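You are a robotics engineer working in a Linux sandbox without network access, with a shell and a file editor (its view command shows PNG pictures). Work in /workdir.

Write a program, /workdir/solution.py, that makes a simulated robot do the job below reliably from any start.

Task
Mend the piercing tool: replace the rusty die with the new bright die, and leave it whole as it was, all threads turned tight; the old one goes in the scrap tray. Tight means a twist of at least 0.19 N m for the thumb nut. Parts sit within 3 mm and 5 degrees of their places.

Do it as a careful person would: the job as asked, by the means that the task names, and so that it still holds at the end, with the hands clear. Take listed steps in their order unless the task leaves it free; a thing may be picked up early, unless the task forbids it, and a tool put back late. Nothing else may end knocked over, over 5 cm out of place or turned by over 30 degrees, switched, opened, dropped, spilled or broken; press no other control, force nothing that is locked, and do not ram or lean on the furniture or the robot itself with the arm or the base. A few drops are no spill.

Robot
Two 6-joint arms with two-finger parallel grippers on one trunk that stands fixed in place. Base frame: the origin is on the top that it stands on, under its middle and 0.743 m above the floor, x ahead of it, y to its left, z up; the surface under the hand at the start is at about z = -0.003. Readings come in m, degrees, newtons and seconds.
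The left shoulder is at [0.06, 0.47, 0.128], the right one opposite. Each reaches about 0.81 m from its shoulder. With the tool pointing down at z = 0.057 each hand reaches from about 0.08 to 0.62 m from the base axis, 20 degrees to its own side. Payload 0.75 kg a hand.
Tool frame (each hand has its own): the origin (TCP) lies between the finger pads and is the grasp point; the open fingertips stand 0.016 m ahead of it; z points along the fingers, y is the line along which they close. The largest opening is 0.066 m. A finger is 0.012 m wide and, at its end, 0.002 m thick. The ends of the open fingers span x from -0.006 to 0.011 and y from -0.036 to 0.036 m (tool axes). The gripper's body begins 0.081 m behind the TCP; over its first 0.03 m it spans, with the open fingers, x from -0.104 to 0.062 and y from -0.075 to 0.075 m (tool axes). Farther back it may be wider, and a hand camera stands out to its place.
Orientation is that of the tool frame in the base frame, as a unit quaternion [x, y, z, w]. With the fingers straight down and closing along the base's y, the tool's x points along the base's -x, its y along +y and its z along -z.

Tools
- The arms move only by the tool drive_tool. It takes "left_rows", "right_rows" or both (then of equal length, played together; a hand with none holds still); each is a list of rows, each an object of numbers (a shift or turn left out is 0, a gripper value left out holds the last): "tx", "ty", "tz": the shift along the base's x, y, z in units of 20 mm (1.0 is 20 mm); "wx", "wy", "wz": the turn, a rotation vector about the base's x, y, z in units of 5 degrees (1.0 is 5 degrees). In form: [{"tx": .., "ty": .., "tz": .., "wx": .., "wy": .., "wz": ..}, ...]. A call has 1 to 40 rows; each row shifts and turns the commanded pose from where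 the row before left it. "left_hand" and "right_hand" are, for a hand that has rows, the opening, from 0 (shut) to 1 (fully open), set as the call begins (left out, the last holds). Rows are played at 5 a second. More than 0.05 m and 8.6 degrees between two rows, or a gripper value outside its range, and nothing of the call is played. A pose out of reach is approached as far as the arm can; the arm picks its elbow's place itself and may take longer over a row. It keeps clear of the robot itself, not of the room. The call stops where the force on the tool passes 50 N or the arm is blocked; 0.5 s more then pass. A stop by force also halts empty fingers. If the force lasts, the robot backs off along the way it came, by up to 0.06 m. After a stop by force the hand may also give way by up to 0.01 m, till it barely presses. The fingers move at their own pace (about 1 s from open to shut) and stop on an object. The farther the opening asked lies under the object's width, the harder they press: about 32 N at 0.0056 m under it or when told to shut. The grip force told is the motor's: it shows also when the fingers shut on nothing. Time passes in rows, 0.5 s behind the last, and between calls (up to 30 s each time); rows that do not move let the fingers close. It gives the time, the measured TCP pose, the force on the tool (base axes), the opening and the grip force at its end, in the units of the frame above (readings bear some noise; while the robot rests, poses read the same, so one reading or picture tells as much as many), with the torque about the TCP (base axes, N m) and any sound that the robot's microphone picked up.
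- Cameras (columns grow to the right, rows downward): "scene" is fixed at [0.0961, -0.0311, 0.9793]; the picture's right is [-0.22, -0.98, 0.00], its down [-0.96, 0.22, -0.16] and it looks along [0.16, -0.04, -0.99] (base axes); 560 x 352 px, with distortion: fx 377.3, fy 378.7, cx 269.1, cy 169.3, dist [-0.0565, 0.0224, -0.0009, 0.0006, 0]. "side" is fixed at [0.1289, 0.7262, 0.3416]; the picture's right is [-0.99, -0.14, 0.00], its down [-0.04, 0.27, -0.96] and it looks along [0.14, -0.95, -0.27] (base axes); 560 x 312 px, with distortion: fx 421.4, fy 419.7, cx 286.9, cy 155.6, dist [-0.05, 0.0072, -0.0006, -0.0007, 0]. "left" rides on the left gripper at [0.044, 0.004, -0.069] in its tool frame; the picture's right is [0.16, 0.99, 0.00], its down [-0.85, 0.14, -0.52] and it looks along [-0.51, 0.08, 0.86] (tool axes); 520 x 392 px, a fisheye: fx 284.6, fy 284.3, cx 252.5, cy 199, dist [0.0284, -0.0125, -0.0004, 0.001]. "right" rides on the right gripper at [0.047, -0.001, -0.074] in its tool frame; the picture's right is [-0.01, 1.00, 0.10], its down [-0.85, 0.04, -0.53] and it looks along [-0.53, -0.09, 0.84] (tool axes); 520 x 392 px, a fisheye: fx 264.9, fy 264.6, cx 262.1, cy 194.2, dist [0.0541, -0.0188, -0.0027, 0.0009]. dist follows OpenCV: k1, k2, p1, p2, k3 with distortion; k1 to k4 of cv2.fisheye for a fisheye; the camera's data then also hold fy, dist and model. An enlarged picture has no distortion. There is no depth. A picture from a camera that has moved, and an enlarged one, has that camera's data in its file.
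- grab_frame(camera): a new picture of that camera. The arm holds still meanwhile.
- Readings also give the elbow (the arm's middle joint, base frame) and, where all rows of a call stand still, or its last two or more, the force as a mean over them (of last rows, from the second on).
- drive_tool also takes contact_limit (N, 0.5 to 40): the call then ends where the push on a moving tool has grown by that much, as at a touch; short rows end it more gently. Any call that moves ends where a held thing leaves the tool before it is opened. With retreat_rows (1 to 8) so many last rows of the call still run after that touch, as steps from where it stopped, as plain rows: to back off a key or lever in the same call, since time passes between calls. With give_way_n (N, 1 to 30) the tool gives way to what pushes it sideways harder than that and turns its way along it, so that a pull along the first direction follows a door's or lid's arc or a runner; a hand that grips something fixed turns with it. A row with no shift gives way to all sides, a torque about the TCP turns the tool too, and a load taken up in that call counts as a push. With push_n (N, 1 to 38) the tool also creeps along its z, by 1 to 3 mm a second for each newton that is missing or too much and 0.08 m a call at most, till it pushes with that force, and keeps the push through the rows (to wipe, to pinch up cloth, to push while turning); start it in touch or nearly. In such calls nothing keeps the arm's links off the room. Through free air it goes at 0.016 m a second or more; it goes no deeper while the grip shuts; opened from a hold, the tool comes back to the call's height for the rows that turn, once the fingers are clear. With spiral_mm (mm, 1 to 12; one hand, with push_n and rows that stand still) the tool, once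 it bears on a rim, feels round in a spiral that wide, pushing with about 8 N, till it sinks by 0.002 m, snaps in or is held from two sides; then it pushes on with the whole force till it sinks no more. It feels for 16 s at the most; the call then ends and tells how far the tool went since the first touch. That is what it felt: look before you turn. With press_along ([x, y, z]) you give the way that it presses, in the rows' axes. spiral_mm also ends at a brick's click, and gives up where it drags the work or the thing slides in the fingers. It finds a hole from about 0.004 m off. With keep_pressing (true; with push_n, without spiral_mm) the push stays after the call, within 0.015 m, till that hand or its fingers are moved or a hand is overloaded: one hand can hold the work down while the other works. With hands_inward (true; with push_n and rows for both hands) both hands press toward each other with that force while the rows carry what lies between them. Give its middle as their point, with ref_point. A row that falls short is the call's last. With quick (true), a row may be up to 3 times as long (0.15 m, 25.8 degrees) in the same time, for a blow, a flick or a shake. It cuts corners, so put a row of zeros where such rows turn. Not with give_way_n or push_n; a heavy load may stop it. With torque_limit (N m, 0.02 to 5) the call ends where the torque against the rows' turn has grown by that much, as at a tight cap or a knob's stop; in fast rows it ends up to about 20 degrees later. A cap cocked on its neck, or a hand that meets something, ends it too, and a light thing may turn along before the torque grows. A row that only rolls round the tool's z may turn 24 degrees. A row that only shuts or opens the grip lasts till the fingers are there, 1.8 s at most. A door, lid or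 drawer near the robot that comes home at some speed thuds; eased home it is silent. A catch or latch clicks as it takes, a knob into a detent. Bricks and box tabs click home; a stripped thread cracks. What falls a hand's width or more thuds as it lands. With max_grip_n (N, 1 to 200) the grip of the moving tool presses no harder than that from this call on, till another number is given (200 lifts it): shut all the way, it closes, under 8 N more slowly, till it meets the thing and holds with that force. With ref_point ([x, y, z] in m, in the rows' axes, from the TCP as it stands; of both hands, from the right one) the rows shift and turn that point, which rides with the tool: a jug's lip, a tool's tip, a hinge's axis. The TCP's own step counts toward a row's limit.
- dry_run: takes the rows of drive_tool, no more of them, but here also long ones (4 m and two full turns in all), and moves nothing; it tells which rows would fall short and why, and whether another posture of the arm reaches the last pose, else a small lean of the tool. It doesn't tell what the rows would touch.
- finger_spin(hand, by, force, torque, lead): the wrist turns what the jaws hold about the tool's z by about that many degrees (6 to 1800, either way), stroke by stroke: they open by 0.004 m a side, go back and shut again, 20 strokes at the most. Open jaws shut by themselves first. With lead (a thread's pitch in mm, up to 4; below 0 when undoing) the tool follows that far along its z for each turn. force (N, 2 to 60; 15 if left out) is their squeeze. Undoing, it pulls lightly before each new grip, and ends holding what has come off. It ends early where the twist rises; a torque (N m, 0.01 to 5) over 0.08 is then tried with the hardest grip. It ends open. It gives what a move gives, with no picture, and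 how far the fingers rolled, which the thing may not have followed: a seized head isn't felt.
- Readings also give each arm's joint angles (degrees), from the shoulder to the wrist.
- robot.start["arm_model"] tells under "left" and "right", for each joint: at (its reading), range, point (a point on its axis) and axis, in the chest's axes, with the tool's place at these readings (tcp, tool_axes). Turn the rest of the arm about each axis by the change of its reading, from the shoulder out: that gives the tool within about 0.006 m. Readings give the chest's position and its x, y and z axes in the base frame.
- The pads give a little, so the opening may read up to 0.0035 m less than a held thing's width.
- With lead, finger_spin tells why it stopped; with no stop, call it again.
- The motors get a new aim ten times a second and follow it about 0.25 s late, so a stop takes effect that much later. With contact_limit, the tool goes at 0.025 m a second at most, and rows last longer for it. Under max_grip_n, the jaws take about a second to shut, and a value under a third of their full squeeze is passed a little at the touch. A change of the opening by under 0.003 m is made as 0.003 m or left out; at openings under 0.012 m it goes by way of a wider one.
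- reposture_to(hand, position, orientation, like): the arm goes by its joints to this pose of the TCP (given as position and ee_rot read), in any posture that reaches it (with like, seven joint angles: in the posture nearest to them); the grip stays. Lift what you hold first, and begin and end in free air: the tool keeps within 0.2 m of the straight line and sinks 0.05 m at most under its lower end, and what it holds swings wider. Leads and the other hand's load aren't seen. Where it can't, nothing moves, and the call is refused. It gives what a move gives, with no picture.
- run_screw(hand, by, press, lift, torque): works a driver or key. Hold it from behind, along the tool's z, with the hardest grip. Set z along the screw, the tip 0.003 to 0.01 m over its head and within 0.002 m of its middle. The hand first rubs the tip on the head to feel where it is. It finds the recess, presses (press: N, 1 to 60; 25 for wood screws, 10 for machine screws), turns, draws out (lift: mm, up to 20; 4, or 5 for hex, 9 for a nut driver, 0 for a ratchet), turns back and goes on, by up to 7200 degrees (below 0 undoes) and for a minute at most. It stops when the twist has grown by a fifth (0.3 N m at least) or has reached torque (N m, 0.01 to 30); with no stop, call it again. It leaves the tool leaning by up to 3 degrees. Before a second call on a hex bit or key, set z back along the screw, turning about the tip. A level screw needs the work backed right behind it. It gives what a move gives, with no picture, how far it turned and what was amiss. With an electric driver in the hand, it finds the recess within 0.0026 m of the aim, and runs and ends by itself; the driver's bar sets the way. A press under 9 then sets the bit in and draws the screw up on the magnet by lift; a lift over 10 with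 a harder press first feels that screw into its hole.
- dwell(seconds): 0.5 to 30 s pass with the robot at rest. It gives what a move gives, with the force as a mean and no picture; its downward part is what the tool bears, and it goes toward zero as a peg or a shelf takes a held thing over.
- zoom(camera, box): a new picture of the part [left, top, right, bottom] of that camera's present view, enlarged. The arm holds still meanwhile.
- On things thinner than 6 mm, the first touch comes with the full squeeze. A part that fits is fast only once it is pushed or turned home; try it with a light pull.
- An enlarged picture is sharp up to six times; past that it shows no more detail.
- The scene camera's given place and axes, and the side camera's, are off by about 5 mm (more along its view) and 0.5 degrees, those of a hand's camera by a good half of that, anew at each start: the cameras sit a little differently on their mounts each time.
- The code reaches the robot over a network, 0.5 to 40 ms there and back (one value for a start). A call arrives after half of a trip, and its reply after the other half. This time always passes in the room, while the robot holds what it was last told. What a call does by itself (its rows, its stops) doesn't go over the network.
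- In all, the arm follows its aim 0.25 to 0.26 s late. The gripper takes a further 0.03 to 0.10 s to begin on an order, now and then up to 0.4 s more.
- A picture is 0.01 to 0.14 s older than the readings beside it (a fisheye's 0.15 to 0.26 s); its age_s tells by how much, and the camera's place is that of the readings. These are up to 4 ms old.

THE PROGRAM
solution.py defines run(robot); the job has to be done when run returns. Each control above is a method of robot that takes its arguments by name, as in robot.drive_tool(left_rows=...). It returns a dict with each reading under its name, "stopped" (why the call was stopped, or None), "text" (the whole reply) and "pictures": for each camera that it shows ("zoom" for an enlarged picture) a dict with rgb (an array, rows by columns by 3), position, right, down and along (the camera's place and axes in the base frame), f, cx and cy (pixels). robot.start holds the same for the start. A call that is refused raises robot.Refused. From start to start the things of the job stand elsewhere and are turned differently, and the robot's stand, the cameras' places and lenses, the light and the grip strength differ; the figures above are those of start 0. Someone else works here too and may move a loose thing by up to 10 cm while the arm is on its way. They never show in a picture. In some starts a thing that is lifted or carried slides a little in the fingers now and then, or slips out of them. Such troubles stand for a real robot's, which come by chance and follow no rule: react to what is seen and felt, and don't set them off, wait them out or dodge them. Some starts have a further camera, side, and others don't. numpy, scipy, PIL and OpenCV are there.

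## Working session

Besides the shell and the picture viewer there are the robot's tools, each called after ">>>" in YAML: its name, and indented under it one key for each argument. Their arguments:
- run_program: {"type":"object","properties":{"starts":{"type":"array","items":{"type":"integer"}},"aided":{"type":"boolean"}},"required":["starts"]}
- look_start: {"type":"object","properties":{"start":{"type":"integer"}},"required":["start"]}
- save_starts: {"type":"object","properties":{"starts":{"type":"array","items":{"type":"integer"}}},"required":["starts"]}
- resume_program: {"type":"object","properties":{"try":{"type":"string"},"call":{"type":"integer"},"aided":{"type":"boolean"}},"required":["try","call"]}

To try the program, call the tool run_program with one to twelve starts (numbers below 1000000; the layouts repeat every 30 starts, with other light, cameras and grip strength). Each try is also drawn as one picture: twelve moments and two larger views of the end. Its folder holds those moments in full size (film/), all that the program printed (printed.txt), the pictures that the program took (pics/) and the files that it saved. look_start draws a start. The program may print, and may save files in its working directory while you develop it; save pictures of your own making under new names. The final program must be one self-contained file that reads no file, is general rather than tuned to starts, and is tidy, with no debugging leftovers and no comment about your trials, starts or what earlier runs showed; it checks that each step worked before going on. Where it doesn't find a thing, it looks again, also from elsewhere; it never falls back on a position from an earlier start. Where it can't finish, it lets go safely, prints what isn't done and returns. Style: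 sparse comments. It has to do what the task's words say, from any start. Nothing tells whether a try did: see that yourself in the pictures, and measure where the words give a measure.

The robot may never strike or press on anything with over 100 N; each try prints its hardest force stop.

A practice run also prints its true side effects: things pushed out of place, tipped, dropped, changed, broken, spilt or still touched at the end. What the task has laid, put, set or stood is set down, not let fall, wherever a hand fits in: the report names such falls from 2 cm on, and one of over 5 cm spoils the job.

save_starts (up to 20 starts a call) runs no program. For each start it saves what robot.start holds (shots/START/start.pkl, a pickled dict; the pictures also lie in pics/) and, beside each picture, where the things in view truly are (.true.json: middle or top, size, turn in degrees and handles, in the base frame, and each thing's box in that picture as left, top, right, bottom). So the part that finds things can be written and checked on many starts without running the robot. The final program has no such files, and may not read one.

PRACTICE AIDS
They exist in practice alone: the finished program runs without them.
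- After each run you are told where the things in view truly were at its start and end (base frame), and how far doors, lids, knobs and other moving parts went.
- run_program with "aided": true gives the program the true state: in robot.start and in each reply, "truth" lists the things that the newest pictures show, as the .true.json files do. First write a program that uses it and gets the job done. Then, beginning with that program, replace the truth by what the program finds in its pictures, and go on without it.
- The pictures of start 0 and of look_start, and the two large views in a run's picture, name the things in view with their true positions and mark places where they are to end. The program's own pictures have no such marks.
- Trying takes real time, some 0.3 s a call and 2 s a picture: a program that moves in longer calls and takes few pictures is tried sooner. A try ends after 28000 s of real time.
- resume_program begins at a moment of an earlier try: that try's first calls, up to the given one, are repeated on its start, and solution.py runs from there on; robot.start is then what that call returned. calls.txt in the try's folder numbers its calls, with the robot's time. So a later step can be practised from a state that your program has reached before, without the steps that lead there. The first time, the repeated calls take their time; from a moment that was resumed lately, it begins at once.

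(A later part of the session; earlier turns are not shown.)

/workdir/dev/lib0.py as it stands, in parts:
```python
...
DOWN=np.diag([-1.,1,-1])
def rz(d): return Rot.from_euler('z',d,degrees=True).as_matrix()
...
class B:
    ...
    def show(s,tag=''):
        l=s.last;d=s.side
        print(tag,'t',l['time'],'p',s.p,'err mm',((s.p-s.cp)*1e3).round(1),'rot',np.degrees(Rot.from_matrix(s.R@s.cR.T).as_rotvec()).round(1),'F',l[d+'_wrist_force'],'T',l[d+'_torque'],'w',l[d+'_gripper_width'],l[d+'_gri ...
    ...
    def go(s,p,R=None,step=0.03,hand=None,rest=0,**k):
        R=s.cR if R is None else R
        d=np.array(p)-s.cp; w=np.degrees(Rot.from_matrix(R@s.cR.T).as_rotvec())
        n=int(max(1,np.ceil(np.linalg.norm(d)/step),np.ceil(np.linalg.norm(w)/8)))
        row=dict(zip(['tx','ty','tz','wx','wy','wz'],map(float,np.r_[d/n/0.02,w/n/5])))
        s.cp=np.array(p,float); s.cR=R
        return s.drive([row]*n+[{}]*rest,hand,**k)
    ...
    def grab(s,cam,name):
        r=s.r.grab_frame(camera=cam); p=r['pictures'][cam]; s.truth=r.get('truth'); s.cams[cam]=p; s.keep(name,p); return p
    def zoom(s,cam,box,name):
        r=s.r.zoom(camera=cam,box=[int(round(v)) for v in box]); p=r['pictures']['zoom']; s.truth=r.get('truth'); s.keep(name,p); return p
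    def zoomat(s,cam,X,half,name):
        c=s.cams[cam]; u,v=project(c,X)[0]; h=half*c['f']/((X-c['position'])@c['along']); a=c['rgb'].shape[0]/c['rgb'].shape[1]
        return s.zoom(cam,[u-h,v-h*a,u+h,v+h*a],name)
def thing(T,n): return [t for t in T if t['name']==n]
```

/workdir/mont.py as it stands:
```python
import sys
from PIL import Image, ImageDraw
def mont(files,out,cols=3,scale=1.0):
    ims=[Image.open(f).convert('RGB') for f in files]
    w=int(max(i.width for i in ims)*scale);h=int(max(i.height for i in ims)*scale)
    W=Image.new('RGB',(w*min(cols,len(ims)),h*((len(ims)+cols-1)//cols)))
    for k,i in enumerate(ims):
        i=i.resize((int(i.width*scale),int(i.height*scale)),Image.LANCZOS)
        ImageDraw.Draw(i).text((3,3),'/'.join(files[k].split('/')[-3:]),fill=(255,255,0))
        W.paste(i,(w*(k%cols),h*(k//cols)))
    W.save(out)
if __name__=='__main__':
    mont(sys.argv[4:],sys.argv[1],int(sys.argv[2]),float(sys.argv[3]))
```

```bash
cd /workdir/runs/004_start4; head -48 printed.txt | cut -c1-600; python3 ../../mont.py /tmp/m.png 3 1 0*.png
```

```text
start t 0.0 p [ 0.3474 -0.4303  0.3307] err mm [0. 0. 0.] rot [0. 0. 0.] F [1.1, 0.2, 0.2] T [-0.01, -0.01, 0.0] w 0.0659 0.0 q [7.9, -9.3, 0.0, 80.5, -0.1, 109.9, 7.8] None
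a t 2.8 p [ 0.2503 -0.1766  0.1574] err mm [-3.7 -3.6  1.4] rot [-0.5 -0.2  0.2] F [-0.7, -2.3, -0.1] T [-0.01, 0.03, 0.01] w 0.0659 0.1 q [57.3, -0.1, 0.0, 103.7, -0.5, 76.6, 63.3] None
time: 2.8
left_position: [0.3941, 0.4685, 0.2022]
left_ee_rot: [0.001, 1.0, 0.001, -0.011]
left_wrist_force: [-1.7, 0.3, -0.9]
left_torque: [0.02, -0.07, -0.04]
left_gripper_width: 0.0659
left_gripper_force: 0.0
left_joint angles: [0.3, -3.8, 0.0, 99.4, -0.1, 85.6, 0.2]
left_elbow: [0.0999, 0.47, 0.431]
right_position: [0.2503, -0.1766, 0.1574]
right_ee_rot: [0.051, 0.999, -0.004, 0.002]
right_wrist_force: [-0.7, -2.3, -0.1]
right_torque: [-0.01, 0.03, 0.01]
right_gripper_width: 0.0659
right_gripper_force: 0.1
right_joint angles: [57.3, -0.1, 0.0, 103.7, -0.5, 76.6, 63.3]
right_elbow: [0.092, -0.42, 0.4281]
right joints allow a turn about the tool's z of: [110.0, -230.0]
chest position: [-0.0, 0.0001, 0.1279]
chest axes: [[1.0, 0.0, 0.0], [0.0, 1.0, 0.0], [0.0, 0.0, 1.0]] ['stopped', 'text', 'time', 'left_position', 'left_ee_rot', 'left_wrist_force', 'left_torque', 'left_gripper_width', 'left_gripper_force', 'left_joint angles', 'left_elbow', 'right_position', 'right_ee_rot', 'right_wrist_force', 'right_torque', 'right_gripper_width', 'right_gripper_force', 'right_joint angles', 'right_elbow', "right joints allow a turn about the tool's z of", 'chest position', 'chest axes', 'truth', 'pictures'] []
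rest t 3.5 p [ 0.2506 -0.1766  0.157 ] err mm [-3.4 -3.6  1. ] rot [-0.5 -0.3  0. ] F [-1.4, -1.6, 0.1] T [0.01, 0.08, -0.01] w 0.0659 0.0 q [57.3, 0.0, 0.0, 103.7, -0.6, 76.6, 63.4] None
rest t 4.5 p [ 0.2506 -0.1766  0.157 ] err mm [-3.4 -3.6  1. ] rot [-0.5 -0.3  0. ] F [-1.3, -2.1, -0.4] T [-0.03, 0.05, 0.05] w 0.0659 0.1 q [57.3, 0.0, 0.0, 103.7, -0.6, 76.6, 63.4] None
x+1 t 5.4 p [ 0.2512 -0.1757  0.1557] err mm [-3.8 -2.7 -0.3] rot [-0.5 -0.3  0. ] F [-1.5, -2.9, 0.1] T [-0.02, 0.09, 0.01] w 0.0659 0.1 q [57.3, 0.2, 0.0, 103.7, -0.6, 76.4, 63.4] None
x+1 t 6.1 p [ 0.2511 -0.1757  0.1545] err mm [-4.9 -2.7 -1.5] rot [-0.7 -0.2  0. ] F [-2.0, -2.5, -0.7] T [-0.05, 0.04, -0.04] w 0.0659 0.0 q [57.3, 0.4, 0.0, 103.7, -0.6, 76.4, 63.4] None
x+1 t 6.8 p [ 0.2511 -0.1757  0.1544] err mm [-5.9 -2.7 -1.6] rot [-0.7 -0.2  0. ] F [-1.5, -2.4, -0.7] T [0.02, 0.04, -0.01] w 0.0659 0.1 q [57.3, 0.4, 0.0, 103.7, -0.6, 76.4, 63.3] None
x+1 t 7.5 p [ 0.2523 -0.1752  0.1544] err mm [-5.7 -2.2 -1.6] rot [-0.7 -0.2  0. ] F [-3.2, -3.3, -1.9] T [0.05, -0.03, -0.05] w 0.0659 0.0 q [57.2, 0.6, 0.0, 103.6, -0.6, 76.4, 63.2] None
x+1 t 8.2 p [ 0.2531 -0.1753  0.1539] err mm [-5.9 -2.3 -2.1] rot [-0.7 -0.2  0. ] F [-2.6, -2.0, -1.8] T [-0.01, 0.0, -0.03] w 0.0659 0.1 q [57.1, 0.7, 0.0, 103.4, -0.6, 76.4, 63.1] None
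x+1 t 8.9 p [ 0.254  -0.1751  0.1539] err mm [-6.  -2.1 -2.1] rot [-0.7 -0.2  0. ] F [-2.8, -2.3, -1.9] T [0.05, 0.02, -0.02] w 0.0659 0.1 q [57.0, 0.9, 0.0, 103.3, -0.6, 76.4, 62.9] None
x+1 t 9.6 p [ 0.2557 -0.1757  0.1539] err mm [-5.3 -2.7 -2.1] rot [-0.7 -0.2  0. ] F [-2.7, -2.6, -1.2] T [-0.02, 0.08, -0.03] w 0.0659 0.1 q [56.7, 0.9, 0.0, 103.3, -0.6, 76.3, 62.7] None
x+1 t 10.3 p [ 0.2564 -0.1751  0.1541] err mm [-5.6 -2.1 -1.9] rot [-0.7 -0.2  0. ] F [-2.8, -3.5, -1.9] T [0.07, 0.0, -0.08] w 0.0659 0.1 q [56.7, 1.0, 0.0, 103.1, -0.6, 76.3, 62.7] None
x-1 t 11.0 p [ 0.2564 -0.1751  0.1541] err mm [-4.6 -2.1 -1.9] rot [-0.6 -0.2  0. ] F [-1.8, -2.9, -1.2] T [-0.04, 0.04, -0.04] w 0.0659 0.1 q [56.7, 1.0, 0.0, 103.1, -0.6, 76.3, 62.7] None
x-1 t 11.7 p [ 0.2564 -0.1751  0.1541] err mm [-3.6 -2.1 -1.9] rot [-0.6 -0.2  0. ] F [-1.6, -1.0, 0.1] T [0.0, 0.06, -0.02] w 0.0659 0.0 q [56.7, 1.0, 0.0, 103.1, -0.6, 76.3, 62.7] None
x-1 t 12.4 p [ 0.2565 -0.175   0.1541] err mm [-2.5 -2.  -1.9] rot [-0.6 -0.2  0. ] F [0.0, -0.9, 0.1] T [-0.02, 0.07, 0.04] w 0.0659 0.1 q [56.7, 1.0, 0.0, 103.1, -0.6, 76.3, 62.7] None
x-1 t 13.1 p [ 0.2565 -0.1749  0.1541] err mm [-1.5 -1.9 -1.9] rot [-0.6 -0.3  0. ] F [1.1, 1.1, 0.4] T [-0.05, 0.05, 0.0] w 0.0659 0.1 q [56.7, 1.0, 0.0, 103.1, -0.6, 76.3, 62.7] None
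x-1 t 13.8 p [ 0.2566 -0.1748  0.1541] err mm [-0.4 -1.8 -1.9] rot [-0.6 -0.3 -0.1] F [0.9, 1.6, 0.9] T [-0.01, 0.06, 0.05] w 0.0659 0.0 q [56.7, 1.0, 0.0, 103.1, -0.6, 76.3, 62.9] None
x-1 t 14.5 p [ 0.2558 -0.1742  0.154 ] err mm [-0.2 -1.2 -2. ] rot [-0.5 -0.3 -0.1] F [1.8, 2.4, 1.1] T [-0.03, 0.06, 0.03] w 0.0659 0.1 q [56.8, 1.0, 0.0, 103.1, -0.6, 76.2, 63.0] None
x-1 t 15.2 p [ 0.2551 -0.1745  0.1532] err mm [ 0.1 -1.5 -2.8] rot [-0.7 -0.2 -0.1] F [1.9, 2.8, 0.8] T [-0.04, 0.06, 0.05] w 0.0659 0.0 q [56.9, 1.0, 0.0, 103.2, -0.6, 76.2, 63.1] None
x-1 t 15.9 p [ 0.2546 -0.1741  0.1532] err mm [ 0.6 -1.1 -2.8] rot [-0.7 -0.2 -0.1] F [2.6, 2.3, 0.5] T [-0.02, 0.04, 0.06] w 0.0659 0.1 q [57.0, 1.0, 0.0, 103.2, -0.6, 76.2, 63.2] None
z+1 t 16.6 p [ 0.2542 -0.1742  0.1533] err mm [ 0.2 -1.2 -3.7] rot [-0.7 -0.2 -0.1] F [3.1, 2.5, 0.7] T [0.01, 0.01, -0.01] w 0.0659 0.1 q [57.0, 1.0, 0.0, 103.2, -0.6, 76.2, 63.2] None
z+1 t 17.3 p [ 0.2538 -0.1747  0.1533] err mm [-0.2 -1.7 -4.7] rot [-0.9 -0.1 -0.1] F [1.2, 2.9, -0.2] T [0.06, 0.01, -0.01] w 0.0659 0.1 q [57.0, 1.0, 0.0, 103.2, -0.6, 76.4, 63.2] None
z+1 t 18.0 p [ 0.2536 -0.1752  0.1531] err mm [-0.4 -2.2 -5.9] rot [-1.  -0.1 -0.1] F [1.8, 1.7, -1.3] T [0.05, 0.01, 0.01] w 0.0659 0.1 q [57.0, 1.0, 0.0, 103.2, -0.6, 76.6, 63.2] None
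z+1 t 18.7 p [ 0.2532 -0.1757  0.1532] err mm [-0.8 -2.7 -6.8] rot [-1.1  0.1 -0.1] F [1.0, 1.5, -0.5] T [0.08, 0.02, 0.03] w 0.0659 0.1 q [57.0, 1.0, 0.0, 103.2, -0.6, 76.8, 63.2] None
z+1 t 19.4 p [ 0.2532 -0.1759  0.1535] err mm [-0.8 -2.9 -7.5] rot [-1.1  0.1 -0.1] F [1.5, 0.8, -0.9] T [0.07, 0.03, 0.02] w 0.0659 0.0 q [57.0, 1.0, 0.0, 103.2, -0.6, 76.8, 63.2] None
z+1 t 20.1 p [ 0.2528 -0.1773  0.1537] err mm [-1.2 -4.3 -8.3] rot [-1.6  0.1 -0.2] F [1.1, -0.9, -2.5] T [0.04, 0.02, -0.01] w 0.0659 0.2 q [57.1, 1.0, 0.0, 103.2, -0.8, 77.2, 63.4] None
z-1 t 20.8 p [ 0.2528 -0.1774  0.1541] err mm [-1.2 -4.4 -6.9] rot [-1.6  0.1 -0.2] F [1.2, 0.5, -1.2] T [-0.04, 0.06, 0.05] w 0.0659 0.0 q [57.1, 0.9, 0.0, 103.2, -0.8, 77.2, 63.4] None
z-1 t 21.5 p [ 0.2532 -0.1768  0.1541] err mm [-0.8 -3.8 -5.9] rot [-1.4 -0.  -0.2] F [-0.4, -0.9, -1.5] T [-0.03, 0.0, -0.01] w 0.0659 0.0 q [57.1, 0.9, 0.0, 103.2, -0.8, 77.0, 63.4] None
```

View /tmp/m.png

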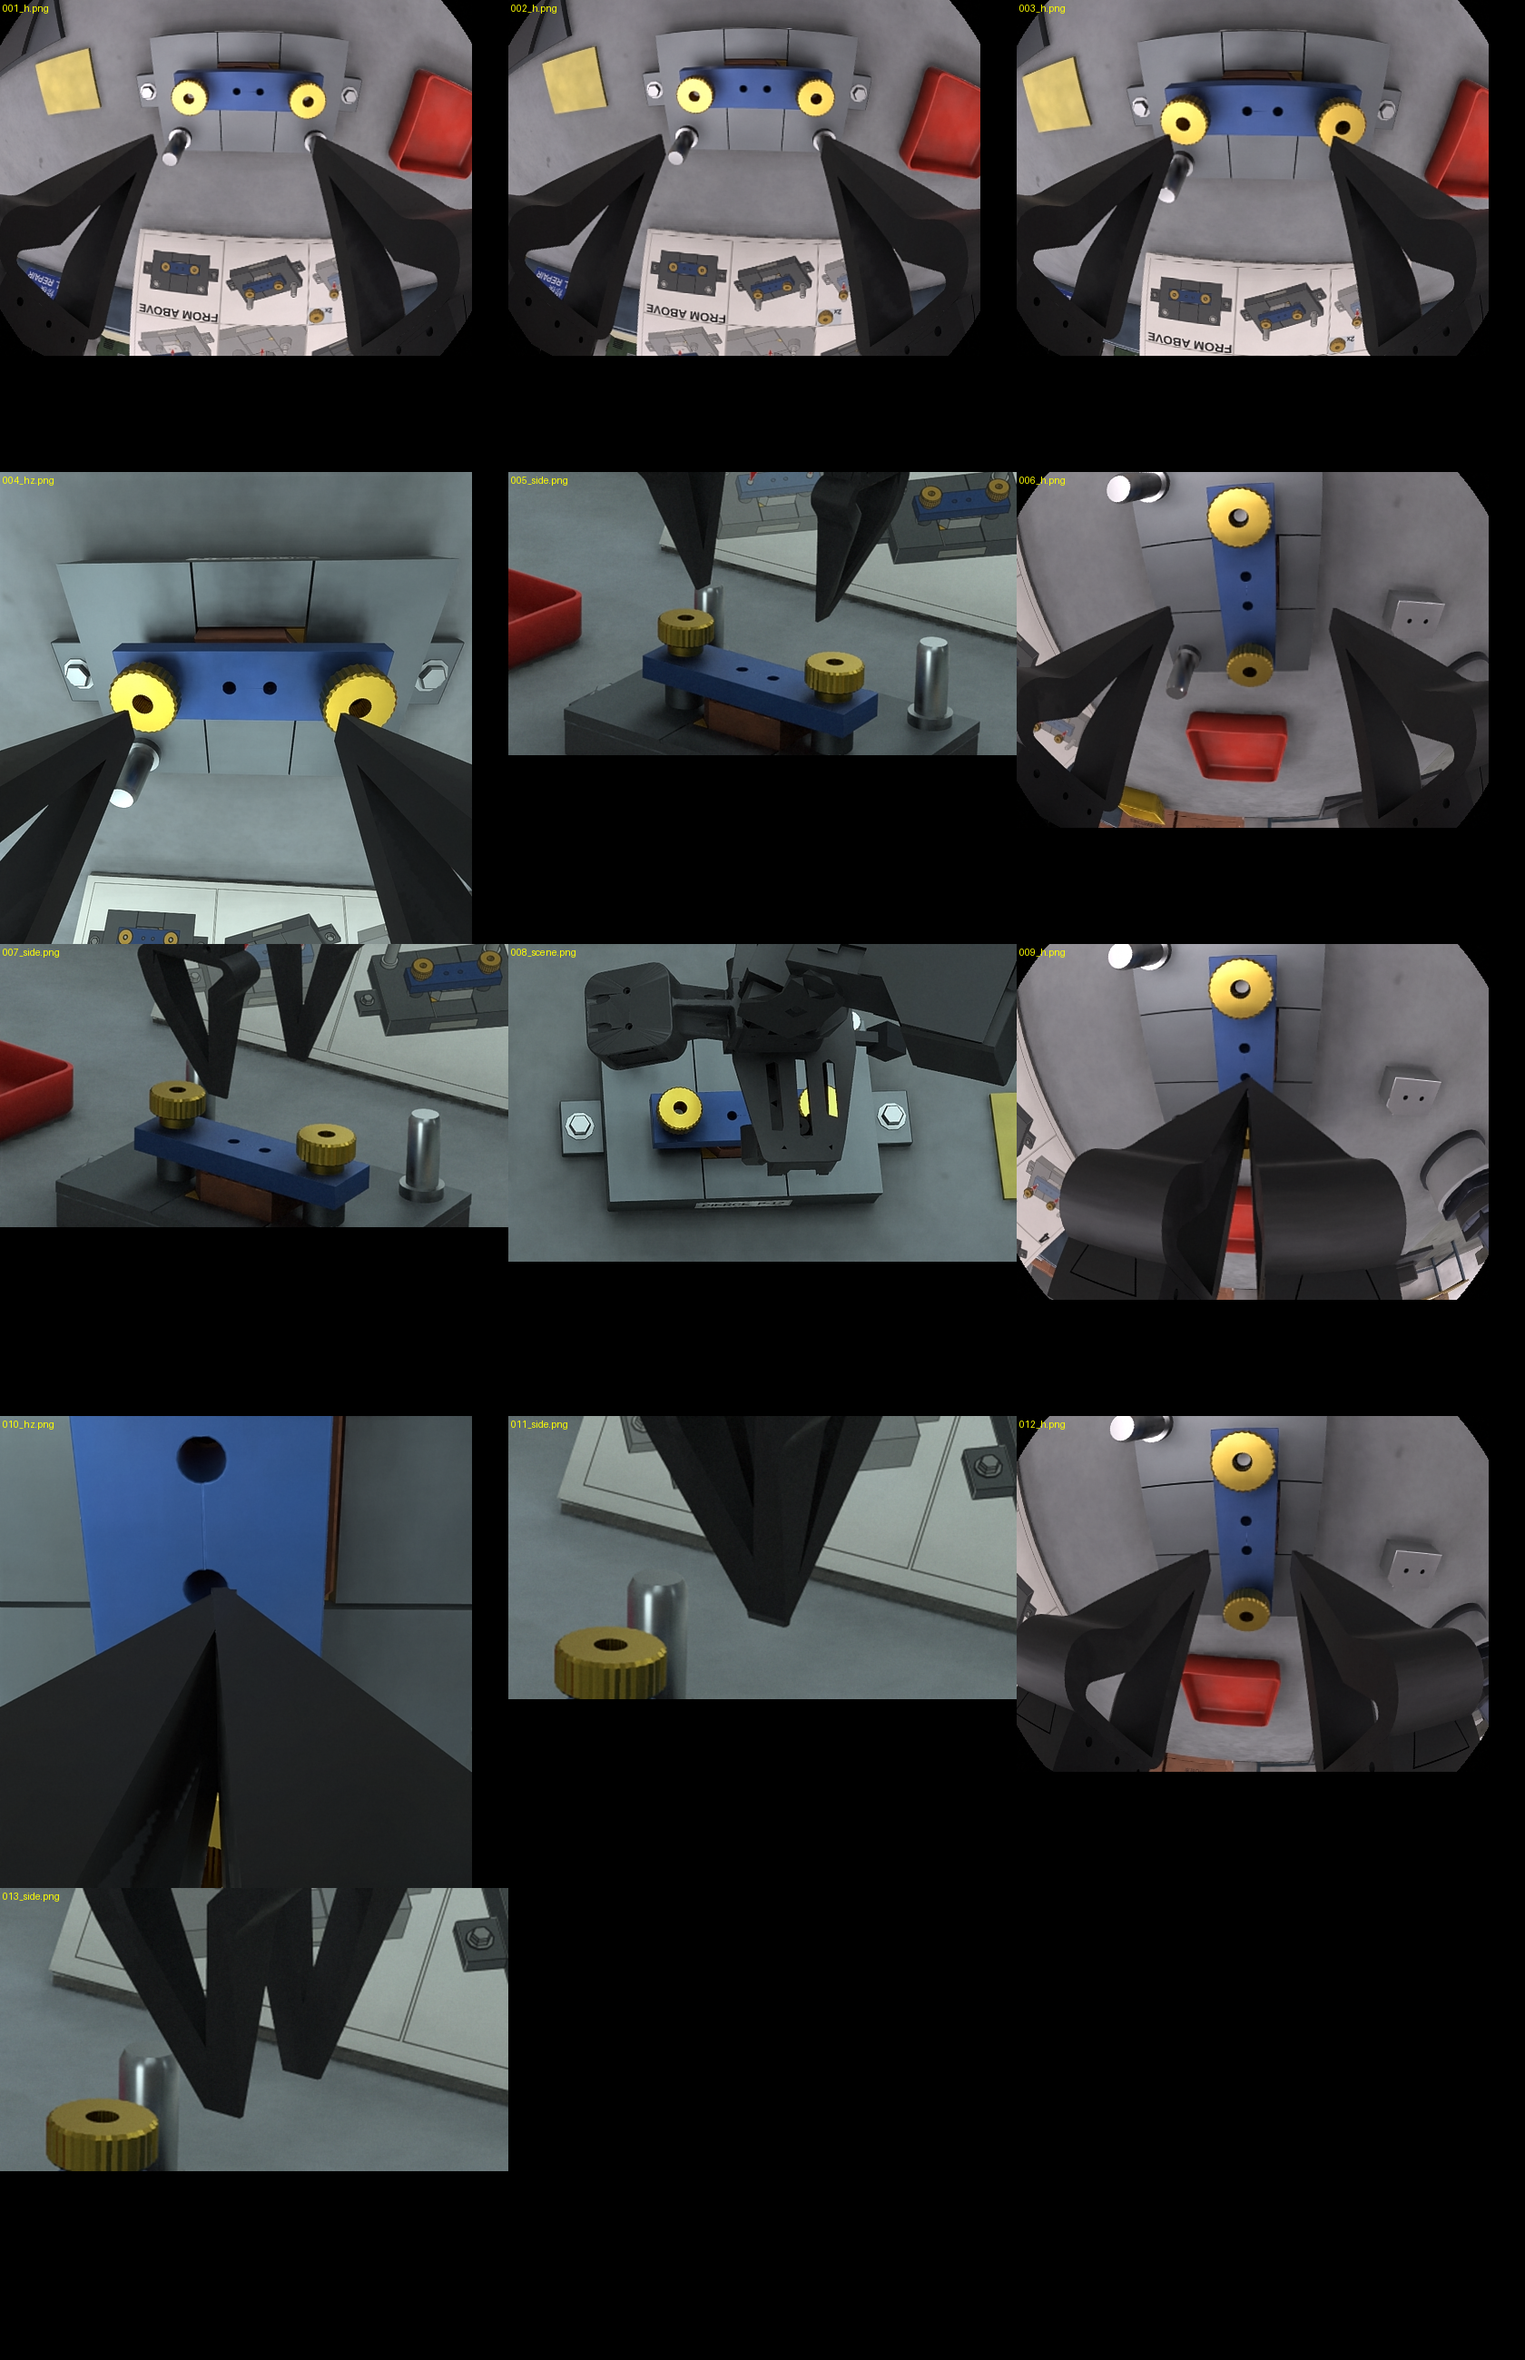

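```bash
cd /workdir; cat > /tmp/rect.py <<'E'
import sys,json; sys.path.insert(0,'/workdir/dev')
from lib0 import *
p=json.load(open('runs/003_start4/pics/008_zoom.json')); p={k:np.array(v) if isinstance(v,list) else v for k,v in p.items()}
im=np.array(Image.open('runs/003_start4/tool.png'))
def back(uv,z):
    d=p['along']+(uv[0]-p['cx'])/p['f']*p['right']+(uv[1]-p['cy'])/p['f']*p['down']
    return p['position']+d*(z-p['position'][2])/d[2]
a=back((191.5,170.5),.061);b=back((369,166.5),.059)
c=(a+b)/2; ex=(b-a); ex[2]=0; print(a,b,np.linalg.norm(ex)); s=np.linalg.norm(ex)/.08; ex/=np.linalg.norm(ex); ey=np.cross([0,0,1],ex)
def L(n,uv,z): X=back(uv,z)-c; print(n,np.round([X@ex/s*1e3,X@ey/s*1e3],1))
zt=.016
for n,uv,z in [('c1',(90,72),zt),('c2',(423,63),zt),('c3',(446,278),zt),('c4',(102,290),zt),('g1',(206,69),zt),('g2',(307,66),zt),('g3',(222,286),zt),('g4',(327,283),zt),('pk',(219,235),zt),('pk2',(323,232),zt),
 ('pil1',(136,70),.062),('pil2',(404,62),.062),('col1',(130,94),.021),('col2',(391,87),.021),('bolt',(65,194),.002),('bolt',(458,181),.002),('ear',(41,163),.001),('ear',(43,228),.001),('ear',(477,150),.001),('ear',(484,214),.001),
 ('pl',(155,154),.042),('pl',(159,215),.042),('pl',(396,207),.042),('h',(257,181),.042),('h',(293.5,180),.042)]: L(n,uv,z)
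W=Image.new('RGB',(1680,1050+936))
W.paste(Image.fromarray(im).resize((1680,1050),Image.BICUBIC),(0,0))
W.paste(Image.open('runs/004_start4/007_side.png').point(lambda v:255*(v/255)**.6).resize((1680,936),Image.BICUBIC),(0,1050))
W.save('/tmp/m.png')
E
python3 /tmp/rect.py
```

```text
[ 0.2633 -0.1275  0.061 ] [ 0.2545 -0.2122  0.059 ] 0.08522614962994574
c1 [-79.   65.1]
c2 [79.2 64.7]
c3 [ 78.8 -41.5]
c4 [-79.5 -42.2]
g1 [-24.   64.9]
g2 [24.  64.9]
g3 [-24.3 -42.1]
g4 [ 23.9 -42.2]
pk [-23.9 -17.6]
pk2 [ 24.3 -17.7]
pil1 [-61.9  48.6]
pil2 [60.1 48.7]
col1 [-61.3  51.6]
col2 [61.8 51.2]
bolt [-93.1   9. ]
bolt [92.7  9.5]
ear [-103.6   25.1]
ear [-104.2   -7.2]
ear [103.7  25. ]
ear [103.4  -6.9]
pl [-53.8  14.5]
pl [-53.8 -14.8]
pl [ 53.8 -14.4]
h [-8.2  0. ]
h [ 8.4 -0. ]
```

View /tmp/m.png

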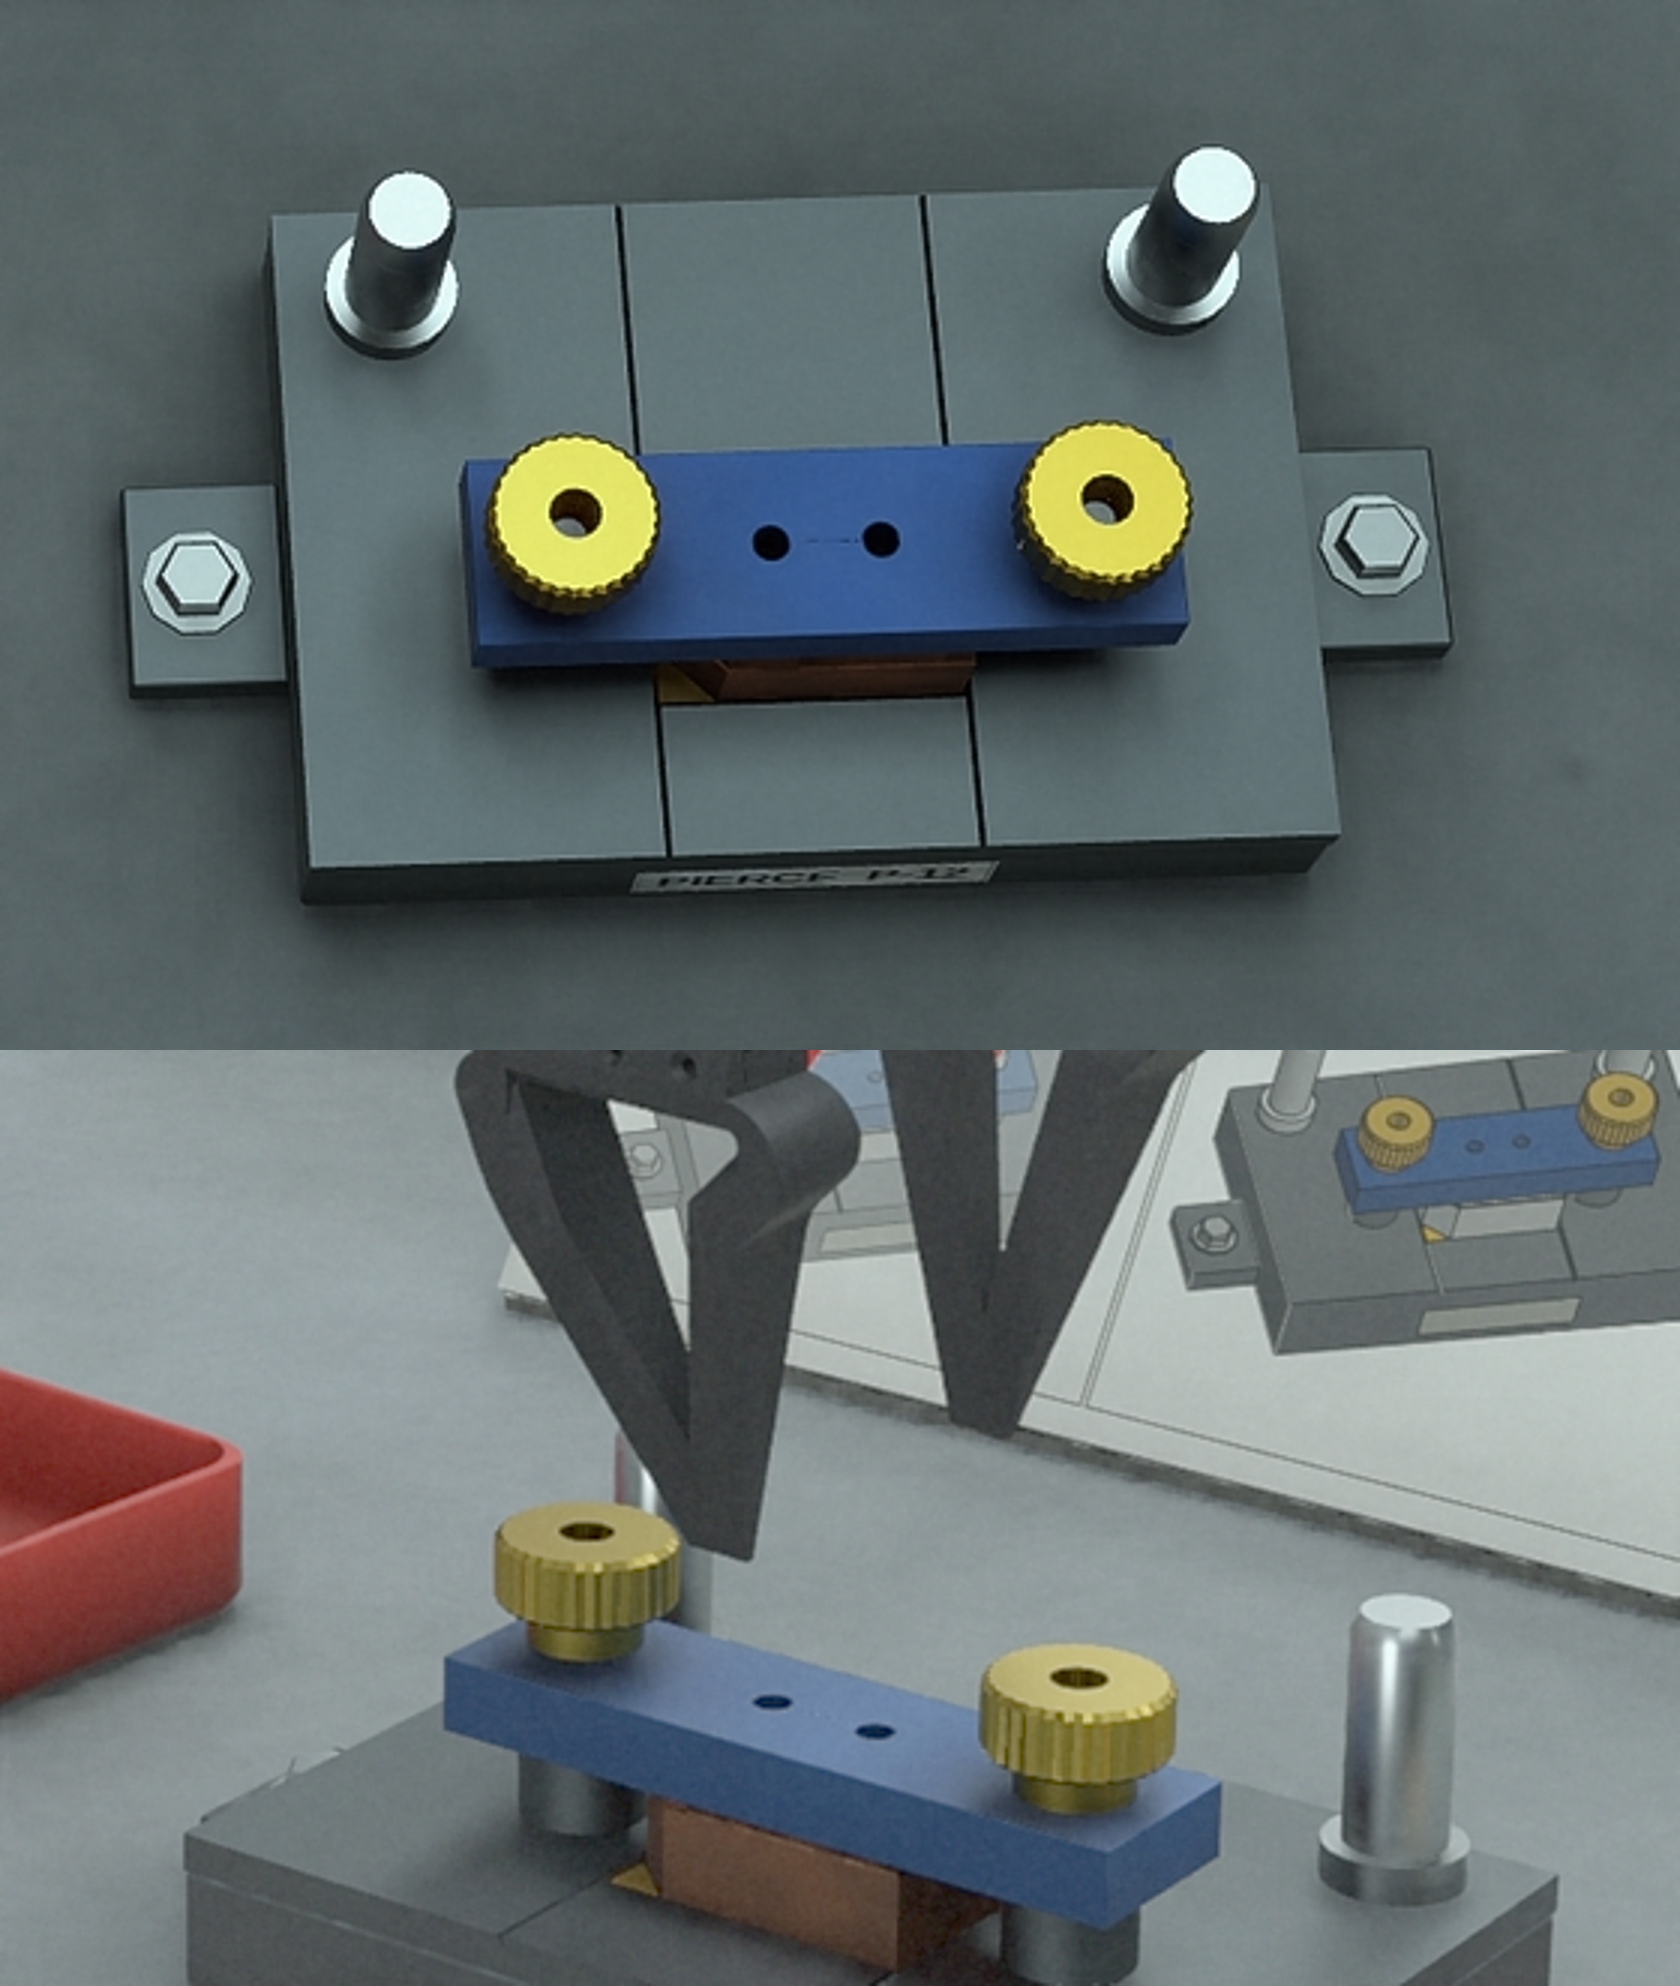

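```bash
cd /workdir; cat > dev/e2.py <<'E'
def run(robot):
    b=B(robot); T=robot.start['truth']
    pickle.dump(robot.start,open('start.pkl','wb'))
    c=np.array(thing(T,'stripper plate')[0]['centre']); yaw=thing(T,'stripper plate')[0]['yaw']+90
    b.zoomat('scene',c,0.14,'scene')
    if robot.start['left_position'][1]<0.3:
        l=B(robot,'left'); l.go([0.25,0.35,0.28])
    def look(n): b.show(n); b.zoom('right',[64,0,456,392],n)
    b.go(c+[0,0,0.14],rz(yaw)@DOWN); look('a'); b.grab('right','f')
    b.zoom('right',[140,30,380,270],'tips')
    b.go(c+[0.03,0,0.09]); look('a')
    b.go(c+[0,0,0.06]); look('a'); b.grab('right','f')
    for d in ([.01,0,0],[-.01,0,0],[0,.01,0],[0,-.01,0],[0,0,.015]):
        b.go(b.cp+d); look('d'); b.go(b.cp-d); look('d')
    for y in (45,90,135,180,90,0,-45,-90,0):
        b.go(c+[0,0,0.07],rz(yaw+y)@DOWN); look('y')
    for w in ([15,0,0],[-15,0,0],[0,15,0],[0,-15,0]):
        b.go(c+[0,0,0.09],Rot.from_rotvec(w,degrees=True).as_matrix()@rz(yaw)@DOWN); look('t')
    for d in ([0,.06,.07],[0,-.06,.07],[0,-.14,.12],[-.07,0,.12]):
        b.go(c+d,rz(yaw)@DOWN); look('p')
E
cat dev/lib0.py dev/e2.py > solution.py
```

```text
(no output)
```

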